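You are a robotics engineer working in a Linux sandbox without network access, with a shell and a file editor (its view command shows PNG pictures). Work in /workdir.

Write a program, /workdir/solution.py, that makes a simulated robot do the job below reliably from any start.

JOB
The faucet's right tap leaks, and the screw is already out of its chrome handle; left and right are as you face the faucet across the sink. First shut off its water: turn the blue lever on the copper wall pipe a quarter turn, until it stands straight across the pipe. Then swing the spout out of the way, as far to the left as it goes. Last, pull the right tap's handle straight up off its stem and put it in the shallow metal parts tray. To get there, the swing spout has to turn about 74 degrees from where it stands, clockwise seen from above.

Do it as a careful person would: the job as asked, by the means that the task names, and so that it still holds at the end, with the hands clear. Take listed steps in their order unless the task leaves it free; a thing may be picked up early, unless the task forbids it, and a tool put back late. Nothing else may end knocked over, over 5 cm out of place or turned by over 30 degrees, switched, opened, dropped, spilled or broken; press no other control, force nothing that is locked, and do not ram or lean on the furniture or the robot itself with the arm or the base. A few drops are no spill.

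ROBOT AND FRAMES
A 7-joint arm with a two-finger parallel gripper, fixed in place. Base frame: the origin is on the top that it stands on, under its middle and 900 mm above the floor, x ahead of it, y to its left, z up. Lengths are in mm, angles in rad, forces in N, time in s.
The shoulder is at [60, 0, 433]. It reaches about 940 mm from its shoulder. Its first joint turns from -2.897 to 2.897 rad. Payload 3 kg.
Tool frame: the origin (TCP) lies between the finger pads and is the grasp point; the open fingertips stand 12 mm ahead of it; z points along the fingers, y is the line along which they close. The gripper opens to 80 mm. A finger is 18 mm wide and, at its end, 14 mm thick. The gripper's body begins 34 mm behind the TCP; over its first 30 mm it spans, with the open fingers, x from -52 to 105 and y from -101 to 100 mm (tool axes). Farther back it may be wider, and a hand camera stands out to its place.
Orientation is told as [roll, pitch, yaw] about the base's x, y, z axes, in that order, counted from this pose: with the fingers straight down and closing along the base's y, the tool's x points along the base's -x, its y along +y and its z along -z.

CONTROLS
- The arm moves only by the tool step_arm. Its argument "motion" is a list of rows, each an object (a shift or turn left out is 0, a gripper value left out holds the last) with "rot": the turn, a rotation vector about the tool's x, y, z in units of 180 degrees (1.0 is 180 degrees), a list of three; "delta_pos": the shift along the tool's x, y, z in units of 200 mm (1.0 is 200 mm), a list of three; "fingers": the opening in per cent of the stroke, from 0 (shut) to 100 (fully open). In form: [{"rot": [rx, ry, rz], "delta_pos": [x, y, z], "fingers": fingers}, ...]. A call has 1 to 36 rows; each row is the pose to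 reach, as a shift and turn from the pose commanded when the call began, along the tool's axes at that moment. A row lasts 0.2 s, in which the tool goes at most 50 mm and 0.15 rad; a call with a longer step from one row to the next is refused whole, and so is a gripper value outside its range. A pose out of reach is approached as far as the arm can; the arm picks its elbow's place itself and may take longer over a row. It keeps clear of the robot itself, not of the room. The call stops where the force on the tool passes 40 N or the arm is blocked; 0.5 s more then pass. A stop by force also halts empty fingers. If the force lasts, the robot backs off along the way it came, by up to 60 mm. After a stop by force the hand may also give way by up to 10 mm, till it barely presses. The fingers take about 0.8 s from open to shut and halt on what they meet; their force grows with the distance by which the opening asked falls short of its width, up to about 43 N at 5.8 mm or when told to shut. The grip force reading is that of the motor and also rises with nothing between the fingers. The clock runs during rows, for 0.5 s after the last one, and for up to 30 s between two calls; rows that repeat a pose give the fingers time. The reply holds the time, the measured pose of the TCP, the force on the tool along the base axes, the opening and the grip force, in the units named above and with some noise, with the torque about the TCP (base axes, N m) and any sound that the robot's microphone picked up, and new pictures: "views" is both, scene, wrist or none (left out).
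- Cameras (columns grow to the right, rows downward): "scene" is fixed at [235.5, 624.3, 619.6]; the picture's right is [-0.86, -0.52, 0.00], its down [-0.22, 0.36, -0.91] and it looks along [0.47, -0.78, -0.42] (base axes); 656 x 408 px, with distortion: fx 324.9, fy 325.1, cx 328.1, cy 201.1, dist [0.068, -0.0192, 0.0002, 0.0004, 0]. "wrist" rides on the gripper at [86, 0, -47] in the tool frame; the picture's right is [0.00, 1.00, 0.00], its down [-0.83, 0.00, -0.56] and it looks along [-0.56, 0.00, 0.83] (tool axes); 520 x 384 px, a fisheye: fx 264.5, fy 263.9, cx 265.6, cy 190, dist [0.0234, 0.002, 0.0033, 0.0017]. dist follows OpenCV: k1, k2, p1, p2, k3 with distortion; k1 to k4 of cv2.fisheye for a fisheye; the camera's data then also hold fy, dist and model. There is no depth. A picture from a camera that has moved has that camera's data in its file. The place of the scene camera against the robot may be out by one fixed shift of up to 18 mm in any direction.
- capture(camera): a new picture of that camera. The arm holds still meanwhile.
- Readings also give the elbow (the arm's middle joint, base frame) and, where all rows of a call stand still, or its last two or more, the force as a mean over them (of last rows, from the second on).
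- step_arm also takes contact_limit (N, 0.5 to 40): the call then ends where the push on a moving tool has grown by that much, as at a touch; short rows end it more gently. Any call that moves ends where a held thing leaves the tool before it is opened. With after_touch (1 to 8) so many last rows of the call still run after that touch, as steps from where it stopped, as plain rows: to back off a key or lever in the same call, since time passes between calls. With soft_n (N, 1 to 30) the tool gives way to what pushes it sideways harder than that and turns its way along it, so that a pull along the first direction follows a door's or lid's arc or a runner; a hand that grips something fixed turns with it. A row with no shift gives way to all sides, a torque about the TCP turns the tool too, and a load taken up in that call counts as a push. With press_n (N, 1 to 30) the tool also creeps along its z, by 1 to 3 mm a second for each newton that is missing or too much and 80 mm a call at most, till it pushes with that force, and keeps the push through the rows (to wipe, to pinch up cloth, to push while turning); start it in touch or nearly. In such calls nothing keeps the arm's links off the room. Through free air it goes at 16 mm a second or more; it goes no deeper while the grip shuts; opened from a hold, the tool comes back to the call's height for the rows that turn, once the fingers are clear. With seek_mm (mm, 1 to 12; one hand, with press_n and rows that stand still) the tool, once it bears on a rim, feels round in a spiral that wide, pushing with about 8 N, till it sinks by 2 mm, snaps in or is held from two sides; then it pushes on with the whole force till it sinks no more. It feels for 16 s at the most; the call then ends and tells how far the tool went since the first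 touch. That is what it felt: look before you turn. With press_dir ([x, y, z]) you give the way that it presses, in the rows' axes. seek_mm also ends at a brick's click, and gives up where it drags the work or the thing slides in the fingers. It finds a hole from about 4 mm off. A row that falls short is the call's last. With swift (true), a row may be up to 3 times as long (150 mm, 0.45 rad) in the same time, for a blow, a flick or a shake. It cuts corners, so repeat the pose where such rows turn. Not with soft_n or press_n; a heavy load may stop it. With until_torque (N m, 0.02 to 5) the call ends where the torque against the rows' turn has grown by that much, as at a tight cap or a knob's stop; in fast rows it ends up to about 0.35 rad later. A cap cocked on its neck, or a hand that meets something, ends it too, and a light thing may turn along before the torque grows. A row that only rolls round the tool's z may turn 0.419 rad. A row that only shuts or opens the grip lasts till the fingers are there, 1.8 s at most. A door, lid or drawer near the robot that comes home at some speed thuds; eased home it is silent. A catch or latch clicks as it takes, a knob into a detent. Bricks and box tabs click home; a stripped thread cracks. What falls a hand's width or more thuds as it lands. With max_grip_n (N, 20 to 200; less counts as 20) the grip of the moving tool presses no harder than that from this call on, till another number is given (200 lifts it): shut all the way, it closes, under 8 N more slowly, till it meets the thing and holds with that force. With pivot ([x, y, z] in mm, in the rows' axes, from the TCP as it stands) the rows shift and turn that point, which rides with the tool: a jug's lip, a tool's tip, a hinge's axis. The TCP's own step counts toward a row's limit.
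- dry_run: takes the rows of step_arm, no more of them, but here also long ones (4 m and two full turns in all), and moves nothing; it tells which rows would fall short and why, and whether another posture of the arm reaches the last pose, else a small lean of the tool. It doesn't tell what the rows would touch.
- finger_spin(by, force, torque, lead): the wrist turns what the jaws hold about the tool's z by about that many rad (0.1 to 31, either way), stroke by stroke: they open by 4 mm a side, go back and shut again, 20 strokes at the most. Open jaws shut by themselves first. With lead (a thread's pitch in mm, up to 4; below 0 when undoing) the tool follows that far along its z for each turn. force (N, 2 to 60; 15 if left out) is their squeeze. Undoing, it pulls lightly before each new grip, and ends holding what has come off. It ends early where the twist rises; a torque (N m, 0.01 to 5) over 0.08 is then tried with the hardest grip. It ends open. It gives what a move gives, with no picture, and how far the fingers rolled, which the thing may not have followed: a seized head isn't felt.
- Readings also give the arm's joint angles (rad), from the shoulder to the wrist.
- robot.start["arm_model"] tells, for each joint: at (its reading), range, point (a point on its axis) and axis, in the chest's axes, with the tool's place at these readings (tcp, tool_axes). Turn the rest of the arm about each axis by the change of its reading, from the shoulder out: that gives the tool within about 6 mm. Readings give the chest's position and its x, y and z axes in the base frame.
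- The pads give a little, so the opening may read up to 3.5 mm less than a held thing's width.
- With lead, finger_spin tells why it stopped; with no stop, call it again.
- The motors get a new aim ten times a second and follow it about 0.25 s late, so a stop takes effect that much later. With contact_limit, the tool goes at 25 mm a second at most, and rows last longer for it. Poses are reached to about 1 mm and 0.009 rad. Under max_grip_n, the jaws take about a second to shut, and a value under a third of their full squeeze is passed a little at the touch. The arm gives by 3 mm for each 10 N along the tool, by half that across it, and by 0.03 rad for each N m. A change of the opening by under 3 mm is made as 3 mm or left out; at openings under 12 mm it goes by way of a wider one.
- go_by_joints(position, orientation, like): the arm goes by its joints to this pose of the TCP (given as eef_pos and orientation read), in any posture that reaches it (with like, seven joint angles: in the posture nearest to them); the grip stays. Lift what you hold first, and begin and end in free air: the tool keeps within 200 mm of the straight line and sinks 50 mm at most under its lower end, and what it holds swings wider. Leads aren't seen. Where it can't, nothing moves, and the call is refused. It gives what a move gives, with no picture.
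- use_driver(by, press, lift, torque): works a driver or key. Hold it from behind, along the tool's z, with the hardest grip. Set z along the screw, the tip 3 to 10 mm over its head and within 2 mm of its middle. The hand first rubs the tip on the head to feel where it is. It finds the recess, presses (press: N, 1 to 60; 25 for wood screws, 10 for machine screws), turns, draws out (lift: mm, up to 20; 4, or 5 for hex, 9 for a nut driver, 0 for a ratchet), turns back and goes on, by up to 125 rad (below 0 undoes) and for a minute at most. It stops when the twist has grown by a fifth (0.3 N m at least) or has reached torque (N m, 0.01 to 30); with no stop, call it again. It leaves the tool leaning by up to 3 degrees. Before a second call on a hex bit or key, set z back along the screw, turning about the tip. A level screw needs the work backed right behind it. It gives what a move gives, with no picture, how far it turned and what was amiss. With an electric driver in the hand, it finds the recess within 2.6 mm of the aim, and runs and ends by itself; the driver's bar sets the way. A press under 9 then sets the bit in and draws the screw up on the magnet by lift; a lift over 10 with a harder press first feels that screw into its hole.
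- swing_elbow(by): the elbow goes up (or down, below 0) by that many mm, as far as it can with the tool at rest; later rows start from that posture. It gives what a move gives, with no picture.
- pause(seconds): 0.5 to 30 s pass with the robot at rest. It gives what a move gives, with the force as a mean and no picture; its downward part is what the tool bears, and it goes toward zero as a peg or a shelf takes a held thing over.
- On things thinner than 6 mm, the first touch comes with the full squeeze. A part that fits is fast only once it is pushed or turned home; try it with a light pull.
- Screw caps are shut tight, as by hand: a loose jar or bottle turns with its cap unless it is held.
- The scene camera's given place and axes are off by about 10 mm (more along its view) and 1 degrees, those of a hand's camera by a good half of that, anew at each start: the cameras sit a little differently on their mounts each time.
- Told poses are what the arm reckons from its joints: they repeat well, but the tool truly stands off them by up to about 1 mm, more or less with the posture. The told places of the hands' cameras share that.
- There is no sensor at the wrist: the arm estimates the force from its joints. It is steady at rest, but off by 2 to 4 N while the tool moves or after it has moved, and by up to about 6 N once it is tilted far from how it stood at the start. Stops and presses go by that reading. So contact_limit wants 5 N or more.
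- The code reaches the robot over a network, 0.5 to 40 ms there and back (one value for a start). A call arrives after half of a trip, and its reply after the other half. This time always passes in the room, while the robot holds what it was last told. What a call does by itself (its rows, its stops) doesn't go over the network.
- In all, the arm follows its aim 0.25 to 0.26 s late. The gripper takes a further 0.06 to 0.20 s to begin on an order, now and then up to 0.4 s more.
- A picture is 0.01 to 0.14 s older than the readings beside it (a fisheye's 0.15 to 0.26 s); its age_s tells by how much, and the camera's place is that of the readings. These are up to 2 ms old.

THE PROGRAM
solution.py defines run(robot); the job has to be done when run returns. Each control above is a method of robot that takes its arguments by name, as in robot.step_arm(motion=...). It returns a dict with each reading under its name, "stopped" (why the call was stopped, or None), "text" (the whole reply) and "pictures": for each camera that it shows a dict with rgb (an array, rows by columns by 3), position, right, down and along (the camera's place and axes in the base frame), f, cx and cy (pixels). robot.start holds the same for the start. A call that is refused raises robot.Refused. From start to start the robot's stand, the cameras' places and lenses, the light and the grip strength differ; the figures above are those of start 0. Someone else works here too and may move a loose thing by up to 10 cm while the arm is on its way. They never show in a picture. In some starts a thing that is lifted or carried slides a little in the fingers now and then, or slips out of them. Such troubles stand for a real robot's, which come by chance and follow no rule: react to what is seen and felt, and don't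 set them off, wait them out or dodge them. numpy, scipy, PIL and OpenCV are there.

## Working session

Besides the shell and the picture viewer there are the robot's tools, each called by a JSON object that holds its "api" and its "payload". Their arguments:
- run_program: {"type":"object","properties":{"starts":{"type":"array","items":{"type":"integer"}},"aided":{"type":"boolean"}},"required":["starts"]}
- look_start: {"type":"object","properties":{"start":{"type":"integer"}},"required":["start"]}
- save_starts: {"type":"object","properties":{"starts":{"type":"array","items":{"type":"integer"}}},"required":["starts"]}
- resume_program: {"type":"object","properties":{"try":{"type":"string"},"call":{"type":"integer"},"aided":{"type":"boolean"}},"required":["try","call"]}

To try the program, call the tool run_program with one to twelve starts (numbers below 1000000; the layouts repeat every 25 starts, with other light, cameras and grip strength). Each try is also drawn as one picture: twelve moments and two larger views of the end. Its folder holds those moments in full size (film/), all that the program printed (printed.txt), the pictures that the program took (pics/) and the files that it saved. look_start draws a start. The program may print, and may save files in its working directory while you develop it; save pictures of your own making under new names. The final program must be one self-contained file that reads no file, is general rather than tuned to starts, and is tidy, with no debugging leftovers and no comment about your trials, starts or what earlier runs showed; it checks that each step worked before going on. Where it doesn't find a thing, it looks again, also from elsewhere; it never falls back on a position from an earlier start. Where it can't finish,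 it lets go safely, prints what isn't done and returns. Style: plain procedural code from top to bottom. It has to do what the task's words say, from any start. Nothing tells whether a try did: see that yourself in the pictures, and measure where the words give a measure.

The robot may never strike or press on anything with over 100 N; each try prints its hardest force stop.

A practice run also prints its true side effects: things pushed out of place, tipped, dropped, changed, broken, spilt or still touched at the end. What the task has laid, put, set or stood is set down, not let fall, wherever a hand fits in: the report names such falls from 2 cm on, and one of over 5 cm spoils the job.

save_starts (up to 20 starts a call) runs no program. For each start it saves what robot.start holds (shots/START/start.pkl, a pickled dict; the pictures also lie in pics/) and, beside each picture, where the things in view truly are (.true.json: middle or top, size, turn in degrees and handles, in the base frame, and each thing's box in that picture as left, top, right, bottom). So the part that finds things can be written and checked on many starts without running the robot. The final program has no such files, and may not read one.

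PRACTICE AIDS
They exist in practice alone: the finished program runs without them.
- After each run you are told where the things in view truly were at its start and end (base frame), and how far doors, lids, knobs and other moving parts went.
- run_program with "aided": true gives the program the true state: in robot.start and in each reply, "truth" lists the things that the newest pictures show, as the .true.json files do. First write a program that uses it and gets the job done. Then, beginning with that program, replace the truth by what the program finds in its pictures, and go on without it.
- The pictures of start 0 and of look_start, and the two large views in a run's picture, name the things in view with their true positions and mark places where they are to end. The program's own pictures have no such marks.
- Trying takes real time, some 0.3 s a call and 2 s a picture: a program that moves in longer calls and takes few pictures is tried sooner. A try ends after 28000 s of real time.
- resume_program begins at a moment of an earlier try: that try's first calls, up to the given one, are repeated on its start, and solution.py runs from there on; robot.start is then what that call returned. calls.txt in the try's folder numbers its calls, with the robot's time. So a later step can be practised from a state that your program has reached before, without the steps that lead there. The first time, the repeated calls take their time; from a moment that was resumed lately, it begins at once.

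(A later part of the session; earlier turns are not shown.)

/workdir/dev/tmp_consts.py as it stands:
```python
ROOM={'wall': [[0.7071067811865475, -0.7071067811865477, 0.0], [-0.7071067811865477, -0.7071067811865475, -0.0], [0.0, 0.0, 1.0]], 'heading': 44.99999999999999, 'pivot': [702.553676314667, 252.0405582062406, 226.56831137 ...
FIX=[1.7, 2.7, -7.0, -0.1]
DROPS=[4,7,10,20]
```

```bash
cd /workdir && cat dev/build.sh && wc -l dev/p*.py && cat dev/p1_head.py dev/p2_cam.py dev/p3_find.py
```

```text
#!/bin/bash
cd /workdir
cat dev/p[1-6]_*.py "$@" > solution.py
python3 -m py_compile solution.py && wc -l solution.py
   75 dev/p1_head.py
  136 dev/p2_cam.py
  122 dev/p3_find.py
   47 dev/p4_handle.py
  147 dev/p5_arm.py
  266 dev/p6_job.py
  793 total
"""Shut the blue valve, swing the spout to the left, pull the right tap handle and put it in the tray.

Lengths are in mm and angles in degrees. A pose is a pair: the place of the TCP and the tool's axes.
The wall's axes are the rows of a matrix: to the right along it, out of it, and up.
"""
import itertools

import cv2
import numpy as np
from scipy import ndimage
from scipy.optimize import least_squares
from scipy.spatial.transform import Rotation

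UP = np.array([0.0, 0.0, 1.0])
STRAIGHT_DOWN = np.diag([-1.0, 1.0, -1.0])
SHOULDER = np.array([60.0, 0.0, 0.0])
PADS = np.array([[0.0, -44.0, 2.6], [0.0, 46.0, 2.6]])  # middles of the open pads, tool frame

# The hand as boxes in the tool frame: finger, finger's root, body, its middle, cable box, camera and wrist.
HAND_BOXES = [((-9, 32, -12), (9, 46, 12)), ((-10, 36, -40), (10, 60, -12)), ((-17, 0, -110), (17, 101, -45)),
              ((-28, 0, -110), (28, 60, -37)), ((-52, 0, -85), (0, 15, -45)), ((28, 0, -70), (100, 22, -38)),
              ((-48, 0, -200), (48, 48, -110))]

# The sizes of the things. The faucet's and the sink's are counted from the foot of the spout's axis.
SLEEVE_LENGTH, SLEEVE_WIDTH, SLEEVE_FROM_PIVOT = 70.0, 17.0, 63.0
TAP_OFFSET, TAP_FOOT, STEM_TOP, PLATE_RADIUS, PLATE_EDGE = 50.8, 29.0, 68.0, 26.0, 18.0
HANDLE_LENGTH, HANDLE_END_RADIUS, HANDLE_TOP_RADIUS, HANDLE_FOOT_RADIUS, HANDLE_HOLE_RADIUS = 47.0, 14.3, 16.0, 19.0, 9.5
SPOUT_RADIUS, SPOUT_SWING = 8.0, 74.0
SPOUT_LINE = np.array([[0, 30], [0, 85], [10, 98], [122, 150], [140, 150], [150, 137]], float)  # reach, height
BASIN_HALF_WIDTH, BASIN_BACK, SPLASH_FRONT, SPLASH_TOP, WALL_FRONT = 250.0, 50.0, -89.0, 108.0, -108.0
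TRAY_LENGTH, TRAY_WIDTH, TRAY_RIM, TRAY_FLOOR = 160.0, 110.0, 14.0, 4.0

# The ways in which the handle can rest: the height of its middle, its tilt, and how many directions of that to try.
SEATED = [(52.5, 0, 1)]
ON_STEM = SEATED + [(55, 14, 6), (58, 28, 12)]
LOOSE = [(24, 0, 1), (28, 0, 1), (18, 94, 24), (23, 94, 24), (24, 180, 1), (28, 180, 1)]

# How well a thing's outline must agree with the pictures to count as found.
LEVER_FOUND, FAUCET_FOUND, TRAY_FOUND, HANDLE_FOUND = 0.42, 0.35, 0.6, 0.35


# ---------------------------------------------------------------- geometry

def unit(v):
    return v / (np.linalg.norm(v, axis=-1, keepdims=True) + 1e-9)


def between(first, second, angle):
    """The direction that is turned by angle from the first axis toward the second."""
    angle = np.radians(np.asarray(angle, float))[..., None]
    return first * np.cos(angle) + second * np.sin(angle)


def level(angle):
    return between(np.array([1.0, 0, 0]), np.array([0, 1.0, 0]), angle)


def bearing(v):
    return np.degrees(np.arctan2(v[1], v[0]))


def tool(heading, lean):
    """Tool axes with the fingers down, tipped by lean toward the heading in which the camera looks."""
    return Rotation.from_euler("ZY", [heading, -lean], degrees=True).as_matrix() @ STRAIGHT_DOWN


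def pose_of(reading):
    turn = Rotation.from_euler("xyz", reading["orientation"]).as_matrix()
    return np.array(reading["eef_pos"], float), turn @ STRAIGHT_DOWN


def lattice(*ranges):
    return np.array(list(itertools.product(*ranges)), float)


# ---------------------------------------------------------------- the hand camera

def make_view(picture, fix):
    """A fisheye picture with its place put right by fix: a shift along its axes and a roll."""
    axes = np.array([picture["right"], picture["down"], picture["along"]], float)
    rgb = np.asarray(picture["rgb"], np.float32)
    return {"eye": np.array(picture["position"], float) + fix[:3] @ axes,
            "axes": Rotation.from_euler("z", -fix[3], degrees=True).as_matrix() @ axes,
            "focal": np.array([picture["f"], picture["fy"]], float),
            "middle": np.array([picture["cx"], picture["cy"]], float),
            "dist": np.array(picture["dist"], float)[:4],
            "rgb": rgb, "edges": edge_field(rgb), "free": np.ones(rgb.shape[:2], np.float32)}


def project(view, points):
    """The pixels of points, as complex numbers: column + 1j * row."""
    x, y, z = np.moveaxis(((points - view["eye"]) @ view["axes"].T).astype(np.float32), -1, 0)
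    off = np.hypot(x, y) + np.float32(1e-6)
    angle = np.arctan2(off, z)
    bent = angle * np.polyval(np.r_[view["dist"][::-1], 1].astype(np.float32), angle * angle) / off
    (fx, fy), (cx, cy) = view["focal"].tolist(), view["middle"].tolist()
    return fx * x * bent + cx + 1j * (fy * y * bent + cy)


def ray(view, column, row):
    flat = (np.array([[[column, row]]], float) - view["middle"]) / view["focal"]
    flat = cv2.fisheye.undistortPoints(flat, np.eye(3), view["dist"]).ravel()
    return unit(np.r_[flat, 1] @ view["axes"])


def sample(image, pixels):
    """The image's values at these pixels, zero outside it."""
    flat = pixels.reshape(len(pixels), -1)
    values = cv2.remap(image, flat.real.astype(np.float32), flat.imag.astype(np.float32), cv2.INTER_LINEAR)
    return values.reshape(pixels.shape + image.shape[2:])


def edge_field(rgb, faint=0.02):
    """For each pixel the doubled direction of the edge through it, with a length from 0 (none) to 1."""
    soft = np.log(cv2.GaussianBlur(rgb, (0, 0), 0.9) + 25)
    slope = (cv2.Sobel(soft, cv2.CV_32F, 0, 1) - 1j * cv2.Sobel(soft, cv2.CV_32F, 1, 0)) / 8
    field = (slope ** 2).mean(2) / ((abs(slope) ** 2).mean(2) + faint ** 2)
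    return np.dstack([field.real, field.imag]).astype(np.float32)


def mask_hand(view, pose, holding=False):
    """Blank out the rows that show the fingers, the corners outside the lens and what is held."""
    rows, columns = np.indices(view["free"].shape)
    pads = project(view, pose[0] + PADS @ pose[1].T).mean()
    free = (rows < pads.imag - 36) & (abs(columns + 1j * rows - complex(*view["middle"])) < 1.08 * view["focal"][0])
    if holding:
        free &= (rows < pads.imag - 110) | (abs(columns - pads.real) > 75)
    view["free"] = free.astype(np.float32)
    view["edges"] *= view["free"][..., None]
    return view


def camera_fix(pictures, pose):
    """How the camera truly sits on the hand, from where it shows the two dark pads."""
    steady = cv2.GaussianBlur(np.median([p["rgb"].max(2) for p in pictures], 0).astype(np.float32), (0, 0), 0.8)
    pads = pose[0] + PADS @ pose[1].T
    seen = []
    for told in project(make_view(pictures[-1], np.zeros(4)), pads):
        left, top = int(told.real) - 72, int(told.imag) - 85
        window = steady[top:top + 160, left:left + 145]
        darkness = cv2.blur(window, (25, 25))[15:-15, 15:-15]
        row, column = np.array(np.unravel_index(darkness.argmin(), darkness.shape)) + 15
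        dark = np.median(window[row - 10:row + 11, column - 10:column + 11])
        labels = ndimage.label(ndimage.binary_opening(window < dark + 0.45 * (np.median(window) - dark), iterations=2))[0]
        rows, columns = np.nonzero(ndimage.binary_fill_holes(labels == labels[row, column]))
        seen.append(complex(left + columns.mean(), top + rows.mean()))

    def misfit(fix):
        miss = project(make_view(pictures[-1], fix), pads) - seen
        return np.r_[miss.real, miss.imag, 0.2 * fix[3]]
    return least_squares(misfit, np.ones(4), diff_step=0.02).x


# ---------------------------------------------------------------- fitting outlines to the pictures

def line(start, end, count=7):
    """Points from start to end; the arguments may be stacks of places."""
    return start[..., None, :] + np.linspace(0, 1, count)[:, None] * (end - start)[..., None, :]


def ring(middle, axis, radius, count=17):
    first = unit(np.cross(axis, [0.6, 0.48, 0.64]))[..., None, :]
    second = np.cross(axis[..., None, :], first)
    return middle[..., None, :] + radius * between(first, second, np.linspace(0, 360, count))


def flanks(start, end, start_radius, end_radius, eye, count=7):
    """The two sides of a round bar as the eye sees them."""
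    side = unit(np.cross(end - start, start - eye))
    return [line(start + s * start_radius * side, end + s * end_radius * side, count) for s in (-1, 1)]


def agreement(views, outline, guesses, blur=0.0, least=1):
    """For each guess, how well edges in the pictures run along its outline: about 0 by chance, 1 at best."""
    total, weight = np.zeros((2, len(guesses)))
    for view in views:
        field = np.dstack([cv2.GaussianBlur(view["edges"], (0, 0), blur) if blur else view["edges"], view["free"]])
        for first in range(0, len(guesses), 4000):
            part = slice(first, first + 4000)
            curves = [project(view, curve) for curve in outline(guesses[part], view["eye"])]
            steps = np.hstack([np.diff(c) for c in curves])
            values = sample(field, np.hstack([c[:, 1:] + c[:, :-1] for c in curves]) / 2)
            doubled = (steps / (abs(steps) + 1e-6)) ** 2
            total[part] += (values[..., 0] * doubled.real + values[..., 1] * doubled.imag).mean(1)
            weight[part] += values[..., 2].mean(1)
    return total / np.maximum(weight, least - 0.3)


def refine(views, outline, guess, steps, blur=1.5, least=1):
    """Climb from a guess to the best fit near it, in ever shorter steps; gives the fit and its agreement."""
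    moves = lattice(*[(0, -step, step) if step else (0,) for step in steps])
    for size in (1, 0.5, 0.25, 0.12):
        for _ in range(6):
            scores = agreement(views, outline, guess + size * moves, blur * size if size > 0.3 else 0, least)
            guess = guess + size * moves[scores.argmax()]
            if scores.argmax() == 0:
                break
    return guess, scores.max()


def best_fit(views, outline, guesses, steps, blur=1.5, least=1, tries=4):
    """Refine the few best guesses that differ from one another, and give the best fit of them."""
    scores = agreement(views, outline, guesses, blur, least)
    fits = []
    for _ in range(tries):
        guess = guesses[scores.argmax()]
        fits.append(refine(views, outline, guess, steps, blur, least))
        scores[(abs(guesses - guess) <= 3 * np.array(steps)).all(1)] = -1
    return max(fits, key=lambda fit: fit[1])


# ---------------------------------------------------------------- finding the things

def from_above(view, height, pitch=4.0, span=1100.0):
    """The picture laid out on a level plane: the edges there, as complex numbers, and each cell's place."""
    y, x = np.mgrid[-span:span:pitch, -span:span:pitch]
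    places = np.dstack([x, y, np.full(x.shape, height)])
    pixels = project(view, places)
    field = edge_field(sample(view["rgb"], pixels))
    free = cv2.erode(sample(view["free"], pixels), np.ones((7, 7))) > 0.99
    return (field[..., 0] + 1j * field[..., 1]) * free, places


def blue_only(view):
    """The view with nothing left in it but the shapes of blue things."""
    red, green, blue = cv2.split(cv2.GaussianBlur(view["rgb"], (0, 0), 0.6))
    mask = ndimage.binary_fill_holes(ndimage.binary_closing((blue > 1.15 * red + 3) & (blue > green), iterations=2))
    edges = edge_field(np.dstack([mask] * 3).astype(np.float32) * 20 + 100)
    return dict(view, blue=mask & (view["free"] > 0), edges=edges * view["free"][..., None])


def sleeve_outline(right):
    """The lever's blue sleeve. A guess holds its middle and its angle from upright toward the right."""
    def outline(guesses, eye):
        half = between(UP, right, guesses[:, 3]) * SLEEVE_LENGTH / 2
        a, b = flanks(guesses[:, :3] - half, guesses[:, :3] + half, SLEEVE_WIDTH / 2, SLEEVE_WIDTH / 2, eye)
        return [a, b, line(a[:, 0], b[:, 0], 5)[:, 1:4], line(a[:, -1], b[:, -1], 5)[:, 1:4]]
    return outline


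def find_lever(views):
    """The middle of an upright blue sleeve, well above the counter, that two views or more agree on."""
    views = [blue_only(view) for view in views]
    guesses = []
    for view in views:
        labels, count = ndimage.label(ndimage.binary_opening(view["blue"]))
        for row, column in ndimage.center_of_mass(labels > 0, labels, range(1, count + 1)):
            guesses += [np.r_[view["eye"] + far * ray(view, column, row), 0] for far in range(120, 1100, 8)]
    guesses = np.array([guess for guess in guesses if guess[2] > 100])
    if len(guesses) == 0:
        return None, 0.0
    fit, score = best_fit(views, sleeve_outline(level(0)), guesses, (4, 4, 4, 0), least=2)
    return fit[:3], score


def find_wall(views, lever):
    """The wall's axes: it runs along the longest straight edges, and its front is the robot's side of the lever."""
    angles = np.arange(0, 180, 0.5)
    votes = np.zeros(len(angles))
    for view in views:
        field, places = from_above(view, 0.0)
        edge = abs(field) > 0.25
        for k, angle in enumerate(angles):
            along = (field[edge] * np.exp(-2j * np.radians(angle))).real
            across = (places[edge] @ level(angle + 90) / 4 + 400).astype(int)
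            votes[k] += (np.bincount(across, np.maximum(along - 0.2, 0)) ** 3).sum()
    out = level(angles[ndimage.gaussian_filter1d(votes, 1.5, mode="wrap").argmax()] + 90)
    out *= np.sign(out @ (SHOULDER - lever))
    return np.array([np.cross(UP, out), out, UP])


def spout_line(foot, wall, angle):
    """Points along the middle of the spout, which points angle to the right of straight out."""
    outward = between(wall[1], wall[0], angle)[..., None, :]
    return foot[..., None, :] + SPOUT_LINE[:, :1] * outward + SPOUT_LINE[:, 1:] * UP


def faucet_outline(wall):
    """The spout, both taps and their plate. A guess holds the foot of the spout's axis and the spout's angle."""
    def outline(guesses, eye):
        foot = guesses[:, :3]
        tube = spout_line(foot, wall, guesses[:, 3])
        curves = flanks(tube[:, 2], tube[:, 3], SPOUT_RADIUS, SPOUT_RADIUS, eye, 9)
        curves += flanks(tube[:, 0], tube[:, 1], SPOUT_RADIUS + 2, SPOUT_RADIUS, eye, 3)
        for side in (-1, 1):
            tap = foot + side * TAP_OFFSET * wall[0]
            rim = between(wall[1], side * wall[0], np.linspace(0, 120, 5))
            curves.append(ring(tap + (TAP_FOOT + HANDLE_LENGTH) * UP, UP, HANDLE_END_RADIUS, 9))
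            curves.append((tap + PLATE_EDGE * UP)[:, None] + PLATE_RADIUS * rim)
        front = foot + PLATE_RADIUS * wall[1] + PLATE_EDGE * UP
        return curves + [line(front - TAP_OFFSET * wall[0], front + TAP_OFFSET * wall[0], 6)]
    return outline


def find_faucet(views, wall, lever):
    """Search the strip of counter along the wall for the faucet."""
    spots = lattice(np.arange(-1100, 1100, 8), np.arange(-60, 160, 8)) @ wall[:2] + lever * [1, 1, 0]
    spots = spots[np.linalg.norm(spots - SHOULDER, axis=1) < 950]
    guesses = np.array([[*spot, angle] for spot in spots for angle in range(-60, 61, 8)])
    return best_fit(views, faucet_outline(wall), guesses, (4, 4, 0, 4), least=2, tries=6)


def tray_outline(guesses, eye):
    """The tray's rim. A guess holds the middle of its foot and the bearing of its long sides."""
    middle, long, short = guesses[:, :3] + TRAY_RIM * UP, level(guesses[:, 3]), level(guesses[:, 3] + 90)
    curves = []
    for out, along, far, length in ((long, short, TRAY_LENGTH, TRAY_WIDTH), (short, long, TRAY_WIDTH, TRAY_LENGTH)):
        for side in (-1, 1):
            edge, half = middle + side * (far / 2 - 1.5) * out, (length / 2 - 10) * along
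            curves.append(line(edge - half, edge + half, 11))
    return curves


def find_tray(views, near=SHOULDER, within=900.0):
    """Search the counter for a rim of the tray's size, turned any way."""
    guesses = []
    for view in views:
        field, places = from_above(view, TRAY_RIM)
        field = cv2.GaussianBlur(np.dstack([field.real, field.imag]), (0, 0), 0.8)
        allowed = np.linalg.norm(places[..., :2] - near[:2], axis=2) < within
        found = []
        for angle in range(0, 180, 5):
            sides = []
            for side in tray_outline(np.array([[0.0, 0, 0, angle]]), None):
                doubled = np.exp(2j * np.radians(bearing(side[0, -1] - side[0, 0])))
                along = (field @ [doubled.real, doubled.imag]).astype(np.float32)
                sides.append(np.mean([np.roll(along, (-round(y / 4), -round(x / 4)), (0, 1)) for x, y, _ in side[0]], 0))
            score = (np.mean(sides, 0) + np.min(sides, 0)) * allowed
            found.append((score.max(), *places.reshape(-1, 3)[score.argmax(), :2], 0, angle))
        guesses += [guess[1:] for guess in sorted(found)[-4:]]
    return best_fit(views, tray_outline, np.array(guesses), (3, 3, 0, 2))
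```

```bash
cd /workdir && cat dev/p4_handle.py dev/p5_arm.py
```

```text
def free_spot(views, tray):
    """The place near the tray's middle with the fewest small parts round it, along and across the tray."""
    axes = level(tray[3] + np.array([0, 90]))
    spots, patch = lattice(range(-30, 31, 5), range(-10, 11, 2)), lattice(range(-30, 31, 2), range(-30, 31, 2))
    points = tray[:3] + TRAY_FLOOR * UP + (spots[:, None] + patch[np.linalg.norm(patch, axis=1) < 30]) @ axes
    clutter = np.max([np.linalg.norm(sample(view["edges"], project(view, points)), axis=2) for view in views], 0) > 0.6
    return spots[(clutter.mean(1) + 0.002 * np.linalg.norm(spots, axis=1)).argmin()]


def handle_axis(guesses):
    turns = np.c_[guesses[:, 3:5], np.zeros(len(guesses))]
    return Rotation.from_rotvec(turns, degrees=True).apply(UP)


def handle_outline(guesses, eye):
    """The tap handle's ends, sides and facets. A guess holds its middle and its tilt, as a turn about x and y."""
    middle, axis = guesses[:, :3], handle_axis(guesses)
    top_shows = ((eye - middle) * axis).sum(1, keepdims=True) > 0
    front = np.where(top_shows, axis, -axis)
    hole, far_rim = np.where(top_shows, (HANDLE_HOLE_RADIUS, HANDLE_FOOT_RADIUS), HANDLE_END_RADIUS).T[..., None, None]
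    side = unit(np.cross(front, middle - eye))
    face = np.cross(front, side)
    near, far = middle + HANDLE_LENGTH / 2 * front, middle - (HANDLE_LENGTH / 2 - 1) * front
    curves = [ring(near, axis, HANDLE_END_RADIUS, 13), ring(near, axis, hole, 13),
              far[:, None] + far_rim * between(face[:, None], side[:, None], np.linspace(-60, 60, 6))]
    for angle, count in ((-90, 8), (-35, 4), (0, 4), (35, 4), (90, 8)):
        outward = between(face, side, angle)
        curves.append(line(middle + 19 * axis + HANDLE_TOP_RADIUS * outward, middle - 16 * axis + HANDLE_FOOT_RADIUS * outward, count))
    return curves


def handle_guesses(spots, rests):
    """The handle over each of the spots, resting in each of the ways."""
    ways = [(height, *tilt * level(360 * k / count)[:2]) for height, tilt, count in rests for k in range(count)]
    return np.array([(*spot[:2], *way) for spot in spots for way in ways])


def find_handle(views, earlier, spots):
    """Search the spots for the loose handle, by the edges that earlier views from the same places did not have."""
    gain = np.zeros(len(spots))
    for sign, view in [(1, view) for view in views] + [(-1, view) for view in earlier]:
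        pixels, busy = project(view, spots), cv2.GaussianBlur(np.linalg.norm(view["edges"], axis=2), (0, 0), 8)
        gain += sign * ndimage.map_coordinates(busy, [pixels.imag, pixels.real], order=1)
    changes = views + [dict(view, edges=-view["edges"]) for view in earlier]
    return best_fit(changes, handle_outline, handle_guesses(spots[gain.argsort()[-400:]], LOOSE), (2, 2, 0, 8, 8), least=4)[0]


# ---------------------------------------------------------------- keeping the hand clear

def box_points(low, high):
    return lattice(*[np.linspace(a, b, int((b - a) / 14) + 2) for a, b in zip(low, high)])


HAND = np.vstack([box_points(*box) * [1, side, 1] for box in HAND_BOXES for side in (-1, 1)])
LOAD = np.vstack([ring(-HANDLE_LENGTH / 2 * UP, UP, radius) for radius in (10, 20)])  # the foot of the held handle


def wall_boxes(room):
    """The wall, the backsplash, the pipes and their levers, as boxes along the wall's axes."""
    along, out, up = room["wall"] @ (room["pivot"] - room["foot"])
    return [((-2000, -2000, 0), (2000, WALL_FRONT, 2000)), ((-2000, -2000, 0), (2000, SPLASH_FRONT, SPLASH_TOP)),
            ((along - 115, -2000, 0), (along + 15, out - 26, 2000)),
            ((along - 205, -2000, up - 25), (along + 105, out + 12, up + 25))]


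def faucet_boxes(room):
    """The plate, the left handle, the right stem and the spout, as boxes along the wall's axes."""
    tube = spout_line(np.zeros(3), np.eye(3), room["spout"])
    return [((-TAP_OFFSET - PLATE_RADIUS, -PLATE_RADIUS, 0), (TAP_OFFSET + PLATE_RADIUS, PLATE_RADIUS, TAP_FOOT - 4)),
            ((-TAP_OFFSET - 32, -20, 0), (-TAP_OFFSET + 32, 20, TAP_FOOT + HANDLE_LENGTH)),
            ((TAP_OFFSET - 10, -10, 0), (TAP_OFFSET + 10, 10, STEM_TOP)),
            *[(point - SPOUT_RADIUS, point + SPOUT_RADIUS) for point in line(tube[:-1], tube[1:], 8).reshape(-1, 3)]]


def clears(room, boxes, points, margin):
    """Whether all the points stay farther than the margin from all the boxes."""
    points = (points - room["foot"]) @ room["wall"].T
    return all(np.linalg.norm(points - np.clip(points, *box), axis=1).min() > margin for box in boxes)


def with_room(room, pose, margin, loaded=False):
    """The pose, moved up over the faucet and out from the wall until the hand clears them by the margin."""
    place, points = pose[0], np.vstack([HAND @ pose[1].T] + [LOAD] * loaded)
    while True:
        if not clears(room, faucet_boxes(room), place + points, margin):
            place = place + 2 * UP
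        elif not clears(room, wall_boxes(room), place + points, margin):
            place = place + 2 * room["wall"][1]
        else:
            return place, pose[1]


# ---------------------------------------------------------------- moving the arm

def note(arm, reply):
    """Keep a reply as the newest reading, and count the next move from where the tool is."""
    arm["now"], arm["aim"] = reply, pose_of(reply)


def in_steps(way, step):
    """The straight lines through these poses, cut into steps that each fit into a row."""
    poses = way[:1]
    for (start, start_axes), (end, end_axes) in zip(way, way[1:]):
        turn = Rotation.from_matrix(start_axes.T @ end_axes).as_rotvec()
        count = int(max(np.linalg.norm(end - start) / step, np.linalg.norm(turn) / 0.13)) + 1
        for part in np.arange(1, count + 1) / count:
            poses.append((start + part * (end - start), start_axes @ Rotation.from_rotvec(part * turn).as_matrix()))
    return poses


def row_to(start, pose):
    return {"rot": (Rotation.from_matrix(start[1].T @ pose[1]).as_rotvec() / np.pi).tolist(),
            "delta_pos": ((pose[0] - start[0]) @ start[1] / 200).tolist()}


def move(arm, way, step=45.0, **options):
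    """Take the tool through these poses; tells whether it came to the last one."""
    poses = in_steps([arm["aim"]] + way, step)
    for first in range(0, len(poses) - 1, 36):
        some = poses[first + 1:first + 37]
        note(arm, arm["robot"].step_arm(motion=[row_to(poses[first], pose) for pose in some], **options))
        if arm["now"]["stopped"] or np.linalg.norm(arm["aim"][0] - some[-1][0]) > 22:
            return False
        arm["aim"] = some[-1]
    return True


def travel(arm, room, pose):
    """Go round the faucet and the pipes to a pose in free air, or as near to it as there is room and reach."""
    move(arm, [with_room(room, step, 14) for step in in_steps([arm["aim"], pose], 25)[1:]])
    if arm["now"]["stopped"] and "left the tool" not in arm["now"]["stopped"]:
        raise RuntimeError("the arm met something on its way")
    arm["aim"] = pose_of(arm["now"])


def shift(arm, by, step=15.0, **options):
    place, axes = pose_of(arm["now"])
    return move(arm, [(place + by, axes)], step, **options)


def within_reach(arm, pose):
    return not arm["robot"].dry_run(motion=[row_to(arm["aim"], pose)]).get("would fall short")


def lookout(heading, radius=400.0):
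    return SHOULDER + radius * level(heading) + 520 * UP, tool(heading, 12)


def swing_to(arm, heading, radius=400.0):
    """Turn the arm, high above the counter and with its elbow up, to the lookout at this heading."""
    place, axes = lookout(heading, radius)
    angles = Rotation.from_matrix(axes @ STRAIGHT_DOWN).as_euler("xyz")
    note(arm, arm["robot"].go_by_joints(position=place.tolist(), orientation=angles.tolist(),
                                        like=[float(np.radians(heading)), -0.5, 0, 2.3, 0, 1.1, 0]))


def go_over(arm, room, place):
    """Come by way of the lookouts to the one that faces this place."""
    travel(arm, room, lookout(bearing(arm["aim"][0] - SHOULDER)))
    swing_to(arm, bearing(place - SHOULDER))


def grip(arm, opening):
    arm["now"] = arm["robot"].step_arm(motion=[{"fingers": float(min(opening / 0.8, 100))}])


def holding(arm):
    return 25 < arm["now"]["width"] < 60 and arm["now"]["gripper_force"] > 8


def look(arm, room, pose):
    """Go to the pose and give the hand camera's view from there."""
    travel(arm, room, pose)
    picture = arm["robot"].capture(camera="wrist")["pictures"]["wrist"]
    return mask_hand(make_view(picture, arm["fix"]), arm["aim"], holding(arm))


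def lower_until_touch(arm):
    """Go down until the hand sinks no farther under a light push."""
    for _ in range(4):
        height = arm["now"]["eef_pos"][2]
        shift(arm, (14 - height) * UP, 2, contact_limit=6)
        if arm["now"]["eef_pos"][2] > height - 3 or not holding(arm):
            return


def let_go(arm, room):
    """Open the fingers a little, lift the hand clear and open them fully."""
    grip(arm, arm["now"]["width"] + 12)
    place, axes = pose_of(arm["now"])
    travel(arm, room, (place + 100 * UP, axes))
    grip(arm, 80)
```

```bash
cd /workdir && cat dev/p6_job.py; cat dev/wrap.py dev/inject.py dev/mk.py
```

```text
# ---------------------------------------------------------------- the survey

def survey(arm):
    """Look all round from above, if need be twice, and give the wall's axes and where the things are."""
    own = bearing(arm["aim"][0] - SHOULDER)
    headings, views = np.arange(-90, 91, 30) * (-1 if own > 0 else 1), []
    swing_to(arm, own)
    for radius, offset, strictness in ((400, 0, 1.0), (450, 15, 0.8)):
        pictures, poses = [], []
        for heading in headings + offset:
            swing_to(arm, heading, radius)
            pictures.append(arm["robot"].capture(camera="wrist")["pictures"]["wrist"])
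            poses.append(arm["aim"])
        arm["fix"] = camera_fix(pictures, poses[-1])
        views += [mask_hand(make_view(picture, arm["fix"]), pose) for picture, pose in zip(pictures, poses)]
        headings = headings[::-1]
        lever, score = find_lever(views)
        if score < strictness * LEVER_FOUND:
            continue
        wall = find_wall(views, lever)
        (faucet, faucet_score), (tray, tray_score) = find_faucet(views, wall, lever), find_tray(views)
        if faucet_score > strictness * FAUCET_FOUND and tray_score > strictness * TRAY_FOUND:
            return {"wall": wall, "heading": bearing(-wall[1]), "pivot": lever - SLEEVE_FROM_PIVOT * UP,
                    "foot": faucet[:3], "spout": faucet[3], "tray": tray}
    raise RuntimeError("the lever, the faucet and the tray were not all found")


# ---------------------------------------------------------------- the valve and the spout

def push_to_stop(arm, room, path, begin, end, clear, firm):
    """Push a thing round with the shut fingers, until the force rises at its stop; tells whether it did.

    path gives the pose for an angle, the stop lies soon after end, and clear leads from the path into free air.
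    """
    travel(arm, room, (path(begin)[0] + clear, path(begin)[1]))
    grip(arm, 0)
    angle, felt = begin, False
    if move(arm, [path(begin)], 6, contact_limit=8):
        end, pushes = max(end, begin + 5), []
        for angles in [np.linspace(begin, end, 18)] + [[a] for a in np.arange(end + 0.8, end + 22, 0.8)]:
            arrived = move(arm, [path(a) for a in angles], 12)
            pushes.append(np.dot(arm["now"]["force"], unit(path(angles[-1])[0] - path(angles[-1] + 1)[0])))
            felt = bool(arm["now"]["stopped"]) or pushes[-1] > max(pushes[0] + 9, firm)
            if felt or not arrived:
                break
        angle = min(np.arange(begin, end + 22), key=lambda a: np.linalg.norm(path(a)[0] - arm["now"]["eef_pos"]))
        move(arm, [path(angle - 9)], 15)
    shift(arm, clear)
    grip(arm, 80)
    return felt


def measure_lever(arm, room):
    """Look at the lever from both sides: its pivot, and its angle from upright toward the right."""
    right, out, _ = room["wall"]
    shifts = lattice(*[range(-16, 17, 4)] * 3)
    guesses = np.vstack([np.c_[room["pivot"] + SLEEVE_FROM_PIVOT * between(UP, right, angle) + shifts, [angle] * len(shifts)]
                         for angle in range(0, 91, 10)])
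    for back in (0, 60):
        above = room["pivot"] + 20 * right + (55 + back) * out + (145 + back) * UP
        views = [blue_only(look(arm, room, (above + 65 * side * right, tool(room["heading"] + 28 * side, 38)))) for side in (-1, 1)]
        fit, score = best_fit(views, sleeve_outline(right), guesses, (2, 2, 2, 3), least=2)
        if score > LEVER_FOUND:
            return fit[:3] - SLEEVE_FROM_PIVOT * between(UP, right, fit[3]), fit[3]
    raise RuntimeError("the blue lever was not seen from near")


def shut_valve(arm, room):
    right, out, _ = room["wall"]

    def path(angle):
        """The side of a fingertip on the upper edge of the sleeve, near its end."""
        axes = tool(room["heading"], np.interp(angle, [25, 75], [38, 18]))
        touch = room["pivot"] + 85 * between(UP, right, angle) + SLEEVE_WIDTH / 2 * between(UP, right, angle - 90)
        return touch - 1.5 * out - axes @ [0, -14, 12], axes

    go_over(arm, room, room["pivot"])
    room["pivot"], angle = measure_lever(arm, room)
    for firm in (0, 26, 32):
        felt = push_to_stop(arm, room, path, angle - 9, 86, 70 * out + 50 * UP, firm)
        angle = measure_lever(arm, room)[1]
        if felt and angle > 87:
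            return
    raise RuntimeError(f"the lever stands at {angle:.0f} of 90 degrees")


def measure_faucet(arm, room):
    """Look at the faucet from the front and the right: its foot, and the spout's angle toward the right."""
    right, out, _ = room["wall"]
    guesses = np.r_[room["foot"], 0] + lattice(range(-16, 17, 4), range(-16, 17, 4), [0], range(-72, 73, 4))
    for back in (0, 60):
        above = room["foot"] + (70 + back) * out + (250 + back / 2) * UP
        views = [look(arm, room, (above + aside * right, tool(room["heading"] + turn, 0))) for aside, turn in ((-40, 0), (110, 50))]
        fit, score = best_fit(views, faucet_outline(room["wall"]), guesses, (2, 2, 0, 2), least=2)
        if score > FAUCET_FOUND:
            return fit[:3], fit[3]
    raise RuntimeError("the faucet was not seen from near")


def swing_spout(arm, room):
    right, out, _ = room["wall"]

    def path(angle):
        """The corner of a finger on the right side of the spout, which points angle to the left."""
        touch = room["foot"] + 105 * between(out, -right, angle) + SPOUT_RADIUS * between(out, -right, angle - 90)
        return touch + 14 * right + 9 * out + 143 * UP, tool(room["heading"], 8)

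    go_over(arm, room, room["foot"])
    room["foot"], room["spout"] = measure_faucet(arm, room)
    first = room["spout"]
    for firm in (0, 22, 30):
        felt = push_to_stop(arm, room, path, -room["spout"] - 14, SPOUT_SWING - first - 3, 85 * UP, firm)
        room["foot"], room["spout"] = measure_faucet(arm, room)
        if felt and first - room["spout"] > SPOUT_SWING - 3:
            return
    raise RuntimeError(f"the spout turned by {first - room['spout']:.0f} degrees")


# ---------------------------------------------------------------- the handle

def measure_tray(arm, room, views):
    """Follow the tray, which may have been shifted; it is looked at from higher up if the views don't show it."""
    guesses = room["tray"] + lattice(range(-120, 121, 5), range(-120, 121, 5), [0], range(-30, 31, 5))
    for height in (None, 130, 220):
        if height:
            views = [look(arm, room, (room["tray"][:3] + height * UP, tool(room["heading"] + 45, 5)))]
        fit, score = best_fit(views, tray_outline, guesses, (2.5, 2.5, 0, 2))
        if score > TRAY_FOUND:
            return fit
    raise RuntimeError("the tray was not seen from near")


def in_tray(tray, handle):
    along, across = abs(level(tray[3] + np.array([0, 90])) @ (handle[:3] - tray[:3]))
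    return along < TRAY_LENGTH / 2 - 18 and across < TRAY_WIDTH / 2 - 18


def measure_handle(arm, room, place, rests):
    """Look at a place from three sides: the handle's fit there, its agreement and the views."""
    above = place * [1, 1, 0] + (rests[0][0] + 125) * UP
    views = [look(arm, room, (above + turn / 3 * room["wall"][1], tool(room["heading"] + turn, 5))) for turn in (80, 0, 45)]
    guesses = handle_guesses(place[:2] + lattice(range(-18, 19, 3), range(-18, 19, 3)), rests)
    tilt_step = 0 if rests is SEATED else 4
    return *best_fit(views, handle_outline, guesses, (1.5, 1.5, 0, tilt_step, tilt_step), least=2), views


def plan_grasp(arm, room, handle):
    """The best pose for a grip that has room and is within reach: across the handle, at its middle."""
    axis, boxes = handle_axis(handle[None])[0], wall_boxes(room) + faucet_boxes(room)
    options = []
    for turn, lean, offset, margin in lattice(range(-90, 121, 5), (10, 20, 30), (0, 5, 10, 15), (7, 4, 1)):
        axes = tool(room["heading"] + turn, lean)
        skew = np.degrees(np.arcsin(min(abs(axes[:, 1] @ axis), 1)))
        cost = abs(turn - 45) / 30 + abs(lean - 20) / 10 + offset / 2 - 0.7 * margin + min(skew, 110 - skew) ** 2 / 200
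        place = np.r_[handle[:2], max(handle[2], 21)] + offset * room["wall"][1]
        options.append((cost, place, axes, margin))
    for _, place, axes, margin in sorted(options, key=lambda option: option[0]):
        points = place + np.vstack([HAND - [0, 0, back] for back in (0, 25, 55)]) @ axes.T
        if clears(room, boxes, points, margin) and within_reach(arm, (place, axes)):
            return place, axes
    raise RuntimeError("the hand has no room to take the handle where it lies")


def take_handle(arm, room, handle, views):
    """Grip the handle, after a last look at it from close by; tells whether it is between the fingers."""
    place, axes = plan_grasp(arm, room, handle)
    back = -55 * axes[:, 2]
    travel(arm, room, (place + back + 60 * UP, axes))
    views = views + [look(arm, room, (place + back, axes))]
    place = place + (refine(views, handle_outline, handle, (1, 1, 0, 0, 0))[0] - handle)[:3]
    grip(arm, 64)
    move(arm, [(place + back, axes), (place, axes)], 6, contact_limit=8)
    if np.linalg.norm(arm["aim"][0] - place) < 12:
        grip(arm, 0)
    if holding(arm):
        return True
    grip(arm, 64)
    shift(arm, back)
    return False


def carry_way(room, start, goal):
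    """Poses that go straight up from the start, then low along the back of the sink, and on to the goal."""
    right, out, _ = room["wall"]
    along, side = (start[0] - room["foot"]) @ right, np.sign((goal[0] - room["foot"]) @ right)
    low = (HANDLE_LENGTH / 2 + 24) * UP
    corners = [(start[0] * [1, 1, 0] + low, start[1]), goal]
    if side * along < BASIN_HALF_WIDTH - 50:
        corners[1:1] = [(room["foot"] + far * right - 28 * out + low, tool(room["heading"] + 30, 20))
                        for far in (along + 50 * side, BASIN_HALF_WIDTH * side)]
    way = [with_room(room, pose, 8, loaded=True) for pose in in_steps(corners, 25)]
    heights = ndimage.maximum_filter1d([place[2] for place, _ in way], 3)
    way = [(np.r_[place[:2], height], axes) for (place, axes), height in zip(way, heights)]
    top = max(heights[0] - start[0][2], 16)
    return [(start[0] + rise * UP, start[1]) for rise in (3, 6, 10, 15, (15 + top) / 2, top, top)] + way[1:]


def put_in_tray(arm, room, spot):
    """Carry the held handle to this spot in the tray and set it down; tells whether it was held all the way."""
    def over_spot():
        place = room["tray"][:3] + spot @ level(room["tray"][3] + np.array([0, 90]))
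        return place + (HANDLE_LENGTH / 2 + TRAY_RIM + 24) * UP, tool(room["heading"] + 45, 20)

    arrived = move(arm, carry_way(room, pose_of(arm["now"]), over_spot()))
    if arrived:
        room["tray"] = measure_tray(arm, room, [look(arm, room, over_spot())])
        travel(arm, room, over_spot())
    grip(arm, 0)
    held = holding(arm)
    if held:
        lower_until_touch(arm)
    let_go(arm, room)
    return arrived and held


def search_spots(room):
    """The places where a lost handle can lie within the hand's reach: the back of the sink and the counter."""
    length = (room["tray"][:3] - room["foot"]) @ room["wall"][0]
    spots = lattice(np.arange(min(length, 0) - 200, max(length, 0) + 200, 4), np.arange(SPLASH_FRONT + 15, 300, 4), [24])
    along, out = spots[:, 0], spots[:, 1]
    in_basin = (abs(along) < BASIN_HALF_WIDTH - 10) & (out > BASIN_BACK + 10)
    on_faucet = (abs(along) < TAP_OFFSET + PLATE_RADIUS) & (abs(out) < PLATE_RADIUS)
    return room["foot"] + spots[~in_basin & ~on_faucet] @ room["wall"]


def move_handle(arm, room):
    tap = room["foot"] + TAP_OFFSET * room["wall"][0]
    watch = [(place + 240 * UP, tool(room["heading"], 0)) for place in line(room["tray"][:3], tap + 60 * room["wall"][1], 3)]
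    earlier = [look(arm, room, pose) for pose in watch]
    room["tray"] = measure_tray(arm, room, earlier)
    spot = free_spot(earlier, room["tray"])
    handle, score, views = measure_handle(arm, room, tap, SEATED)
    for _ in range(6):
        if score < HANDLE_FOUND:
            # It is not where it should be: it lies loose somewhere, or it has fallen back on its stem.
            loose = find_handle([look(arm, room, pose) for pose in watch], earlier, search_spots(room))
            sightings = [measure_handle(arm, room, tap, ON_STEM), measure_handle(arm, room, loose[:3], LOOSE)]
            handle, score, views = max(sightings, key=lambda sighting: sighting[1])
        if score < HANDLE_FOUND:
            raise RuntimeError("the handle is not to be seen within reach")
        if np.linalg.norm(handle[:3] - room["tray"][:3]) < TRAY_LENGTH:
            room["tray"] = measure_tray(arm, room, views)
            if in_tray(room["tray"], handle):
                return
        score = 0
        if take_handle(arm, room, handle, views) and put_in_tray(arm, room, spot):
            handle, score, views = measure_handle(arm, room, arm["aim"][0], LOOSE)
    raise RuntimeError("the handle would not stay in the fingers")


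# ---------------------------------------------------------------- the job

def run(robot):
    arm, room = {"robot": robot}, None
    note(arm, robot.start)
    to_do = ["shut the valve", "swing the spout to the left", "put the handle in the tray"]
    try:
        room = survey(arm)
        for step in (shut_valve, swing_spout, move_handle):
            step(arm, room)
            print("Done:", to_do.pop(0))
    except (RuntimeError, robot.Refused) as trouble:
        print(f"Not done: {', '.join(to_do)} ({trouble})")
        if holding(arm):
            lower_until_touch(arm)
            let_go(arm, room)


# ================================================================ development wrappers
import pickle, time
np.set_printoptions(precision=1, suppress=True, linewidth=170)
DEV = {"log": [], "out": open("detail.txt", "w"), "T": {}}
def say(*a): print(*a, file=DEV["out"], flush=True)
def rel(p):
    room = DEV.get("room")
    return np.array(p) if room is None else room["wall"] @ (np.array(p) - room["foot"])
_best, _move, _look, _survey, _run, _grip, _reach, _fix = best_fit, move, look, survey, run, grip, within_reach, make_view
def best_fit(views, outline, guesses, *a, **k):
    t = time.process_time(); fit, s = _best(views, outline, guesses, *a, **k)
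    say("FIT", outline.__qualname__.split("_")[0], len(views), rel(fit[:3]), fit[3:], f"{s:.2f}", "abs", fit[:3], f"cpu {time.process_time() - t:.1f}")
    return fit, s
def move(arm, way, step=45.0, **k):
    ok = _move(arm, way, step, **k); r = arm["now"]
    say("move", len(way), k, "to", rel(way[-1][0]), "at", rel(r["eef_pos"]), "t", r["t"], "F", r["force"], r["width"], r["gripper_force"], ok, (r["stopped"] or "")[:80], "q", r["joint angles"] if not ok else "")
    return ok
def grip(arm, o):
    _grip(arm, o); r = arm["now"]; say("grip", round(o), r["width"], r["gripper_force"], r["force"])
def within_reach(arm, pose):
    ok = _reach(arm, pose); say("reach", ok, bearing(-pose[1][:, 0]) - DEV["room"]["heading"], np.degrees(np.arcsin(pose[1][2, 0]))); return ok
def look(arm, room, pose):
    v = _look(arm, room, pose)
    import sys
    f = sys._getframe(1)
    while f.f_code.co_name.startswith("<"): f = f.f_back
    DEV["log"].append(dict(tag=f.f_code.co_name, view={k: (x.astype(np.uint8) if k in ("rgb", "free") else x) for k, x in v.items() if k != "edges"}, pose=arm["aim"], t=arm["now"]["t"], room=dict(DEV.get("room", {})), truth=dict(DEV["T"]), fix=arm["fix"]))
    say("look", len(DEV["log"]) - 1, f.f_code.co_name, hinfo())
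    return v
def survey(arm):
    DEV["room"] = _survey(arm); say("ROOM", DEV["room"], arm["fix"]); return DEV["room"]
def hinfo():
    h = DEV["T"].get("cold tap handle")
    return "" if h is None else f"TRUE {rel(h['centre'])} tilt {h['tilt']} yaw {(h['yaw'] - DEV['room']['heading'] + 270) % 360 - 180:.0f}"
class Spy:
    def __init__(self, r): self.r = r
    def __getattr__(self, k): return getattr(self.r, k)
    def capture(self, **k):
        r = self.r.capture(**k)
        for t in r.get("truth", []): DEV["T"][t["name"]] = t
        return r
def run(robot):
    try: _run(Spy(robot))
    finally: pickle.dump(DEV["log"], open("log.pkl", "wb"))
_carry, _row, _move2 = carry_way, row_to, move
def carry_way(*a):
    way = _carry(*a); DEV["carry"] = way; return way
def row_to(a, b):
    r = _row(a, b)
    if DEV.get("open_from") is not None:
        DEV["count"] += 1
        if DEV["count"] > DEV["open_from"]: r["fingers"] = DEV["open_to"]
    return r
def move(arm, way, step=45.0, **k):
    if way is DEV.get("carry") and DROPS:
        cut = DROPS.pop(0)
        n = len(in_steps([arm["aim"]] + way[:cut], step)) - 1
        DEV.update(open_from=n, count=0, open_to=min(100, (arm["now"]["width"] + 8) / 0.8))
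        _move2(arm, way[:cut + 3], step, **k); DEV["open_from"] = None
        note(arm, arm["robot"].step_arm(motion=[{"fingers": 0}])); print("drop at", cut, rel(way[min(cut, len(way) - 1)][0])); say("DROP", cut)
        return False
    return _move2(arm, way, step, **k)
_mh = measure_handle
def measure_handle(arm, room, guess, rests):
    h, s, v = _mh(arm, room, guess, rests)
    print(f"  {len(rests)} {s:.2f}", rel(h[:3]).round(), (room["wall"] @ handle_axis(h[None])[0]).round(1), hinfo())
    return h, s, v
def _run(robot):
    arm = {"robot": robot, "fix": np.array(FIX)}
    note(arm, robot.pause(seconds=0.5)); DEV["room"] = room = {k: np.array(v) if isinstance(v, list) else v for k, v in ROOM.items()}
    try: move_handle(arm, room); print("done")
    except RuntimeError as e: print("FAILED", e)
import sys,pickle,glob,subprocess,re,numpy as np
d=glob.glob(f'runs/{sys.argv[1]}*')[0]; L=pickle.load(open(d+'/log.pkl','rb'))
l=[l for l in L if l['tag']=='move_handle'][0]
room={k:np.asarray(v).tolist() for k,v in l['room'].items()}
fix=l['fix'].tolist() if 'fix' in l else [float(x) for x in re.findall(r'\} \[(.*)\]',open(d+'/detail.txt').read())[0].split()]
open('dev/tmp_consts.py','w').write(f"ROOM={room}\nFIX={fix}\nDROPS={sys.argv[2]}\n")
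subprocess.run(['dev/build.sh','dev/wrap.py','dev/tmp_consts.py','dev/inject.py'])
t=l['t']; prev=[x for x in L if x['t']<t][-1]['t']
print([c for c in open(d+'/calls.txt') if f' {prev} s' in c])
```

```bash
cd /workdir && dev/build.sh dev/wrap.py
```

```text
839 solution.py
```

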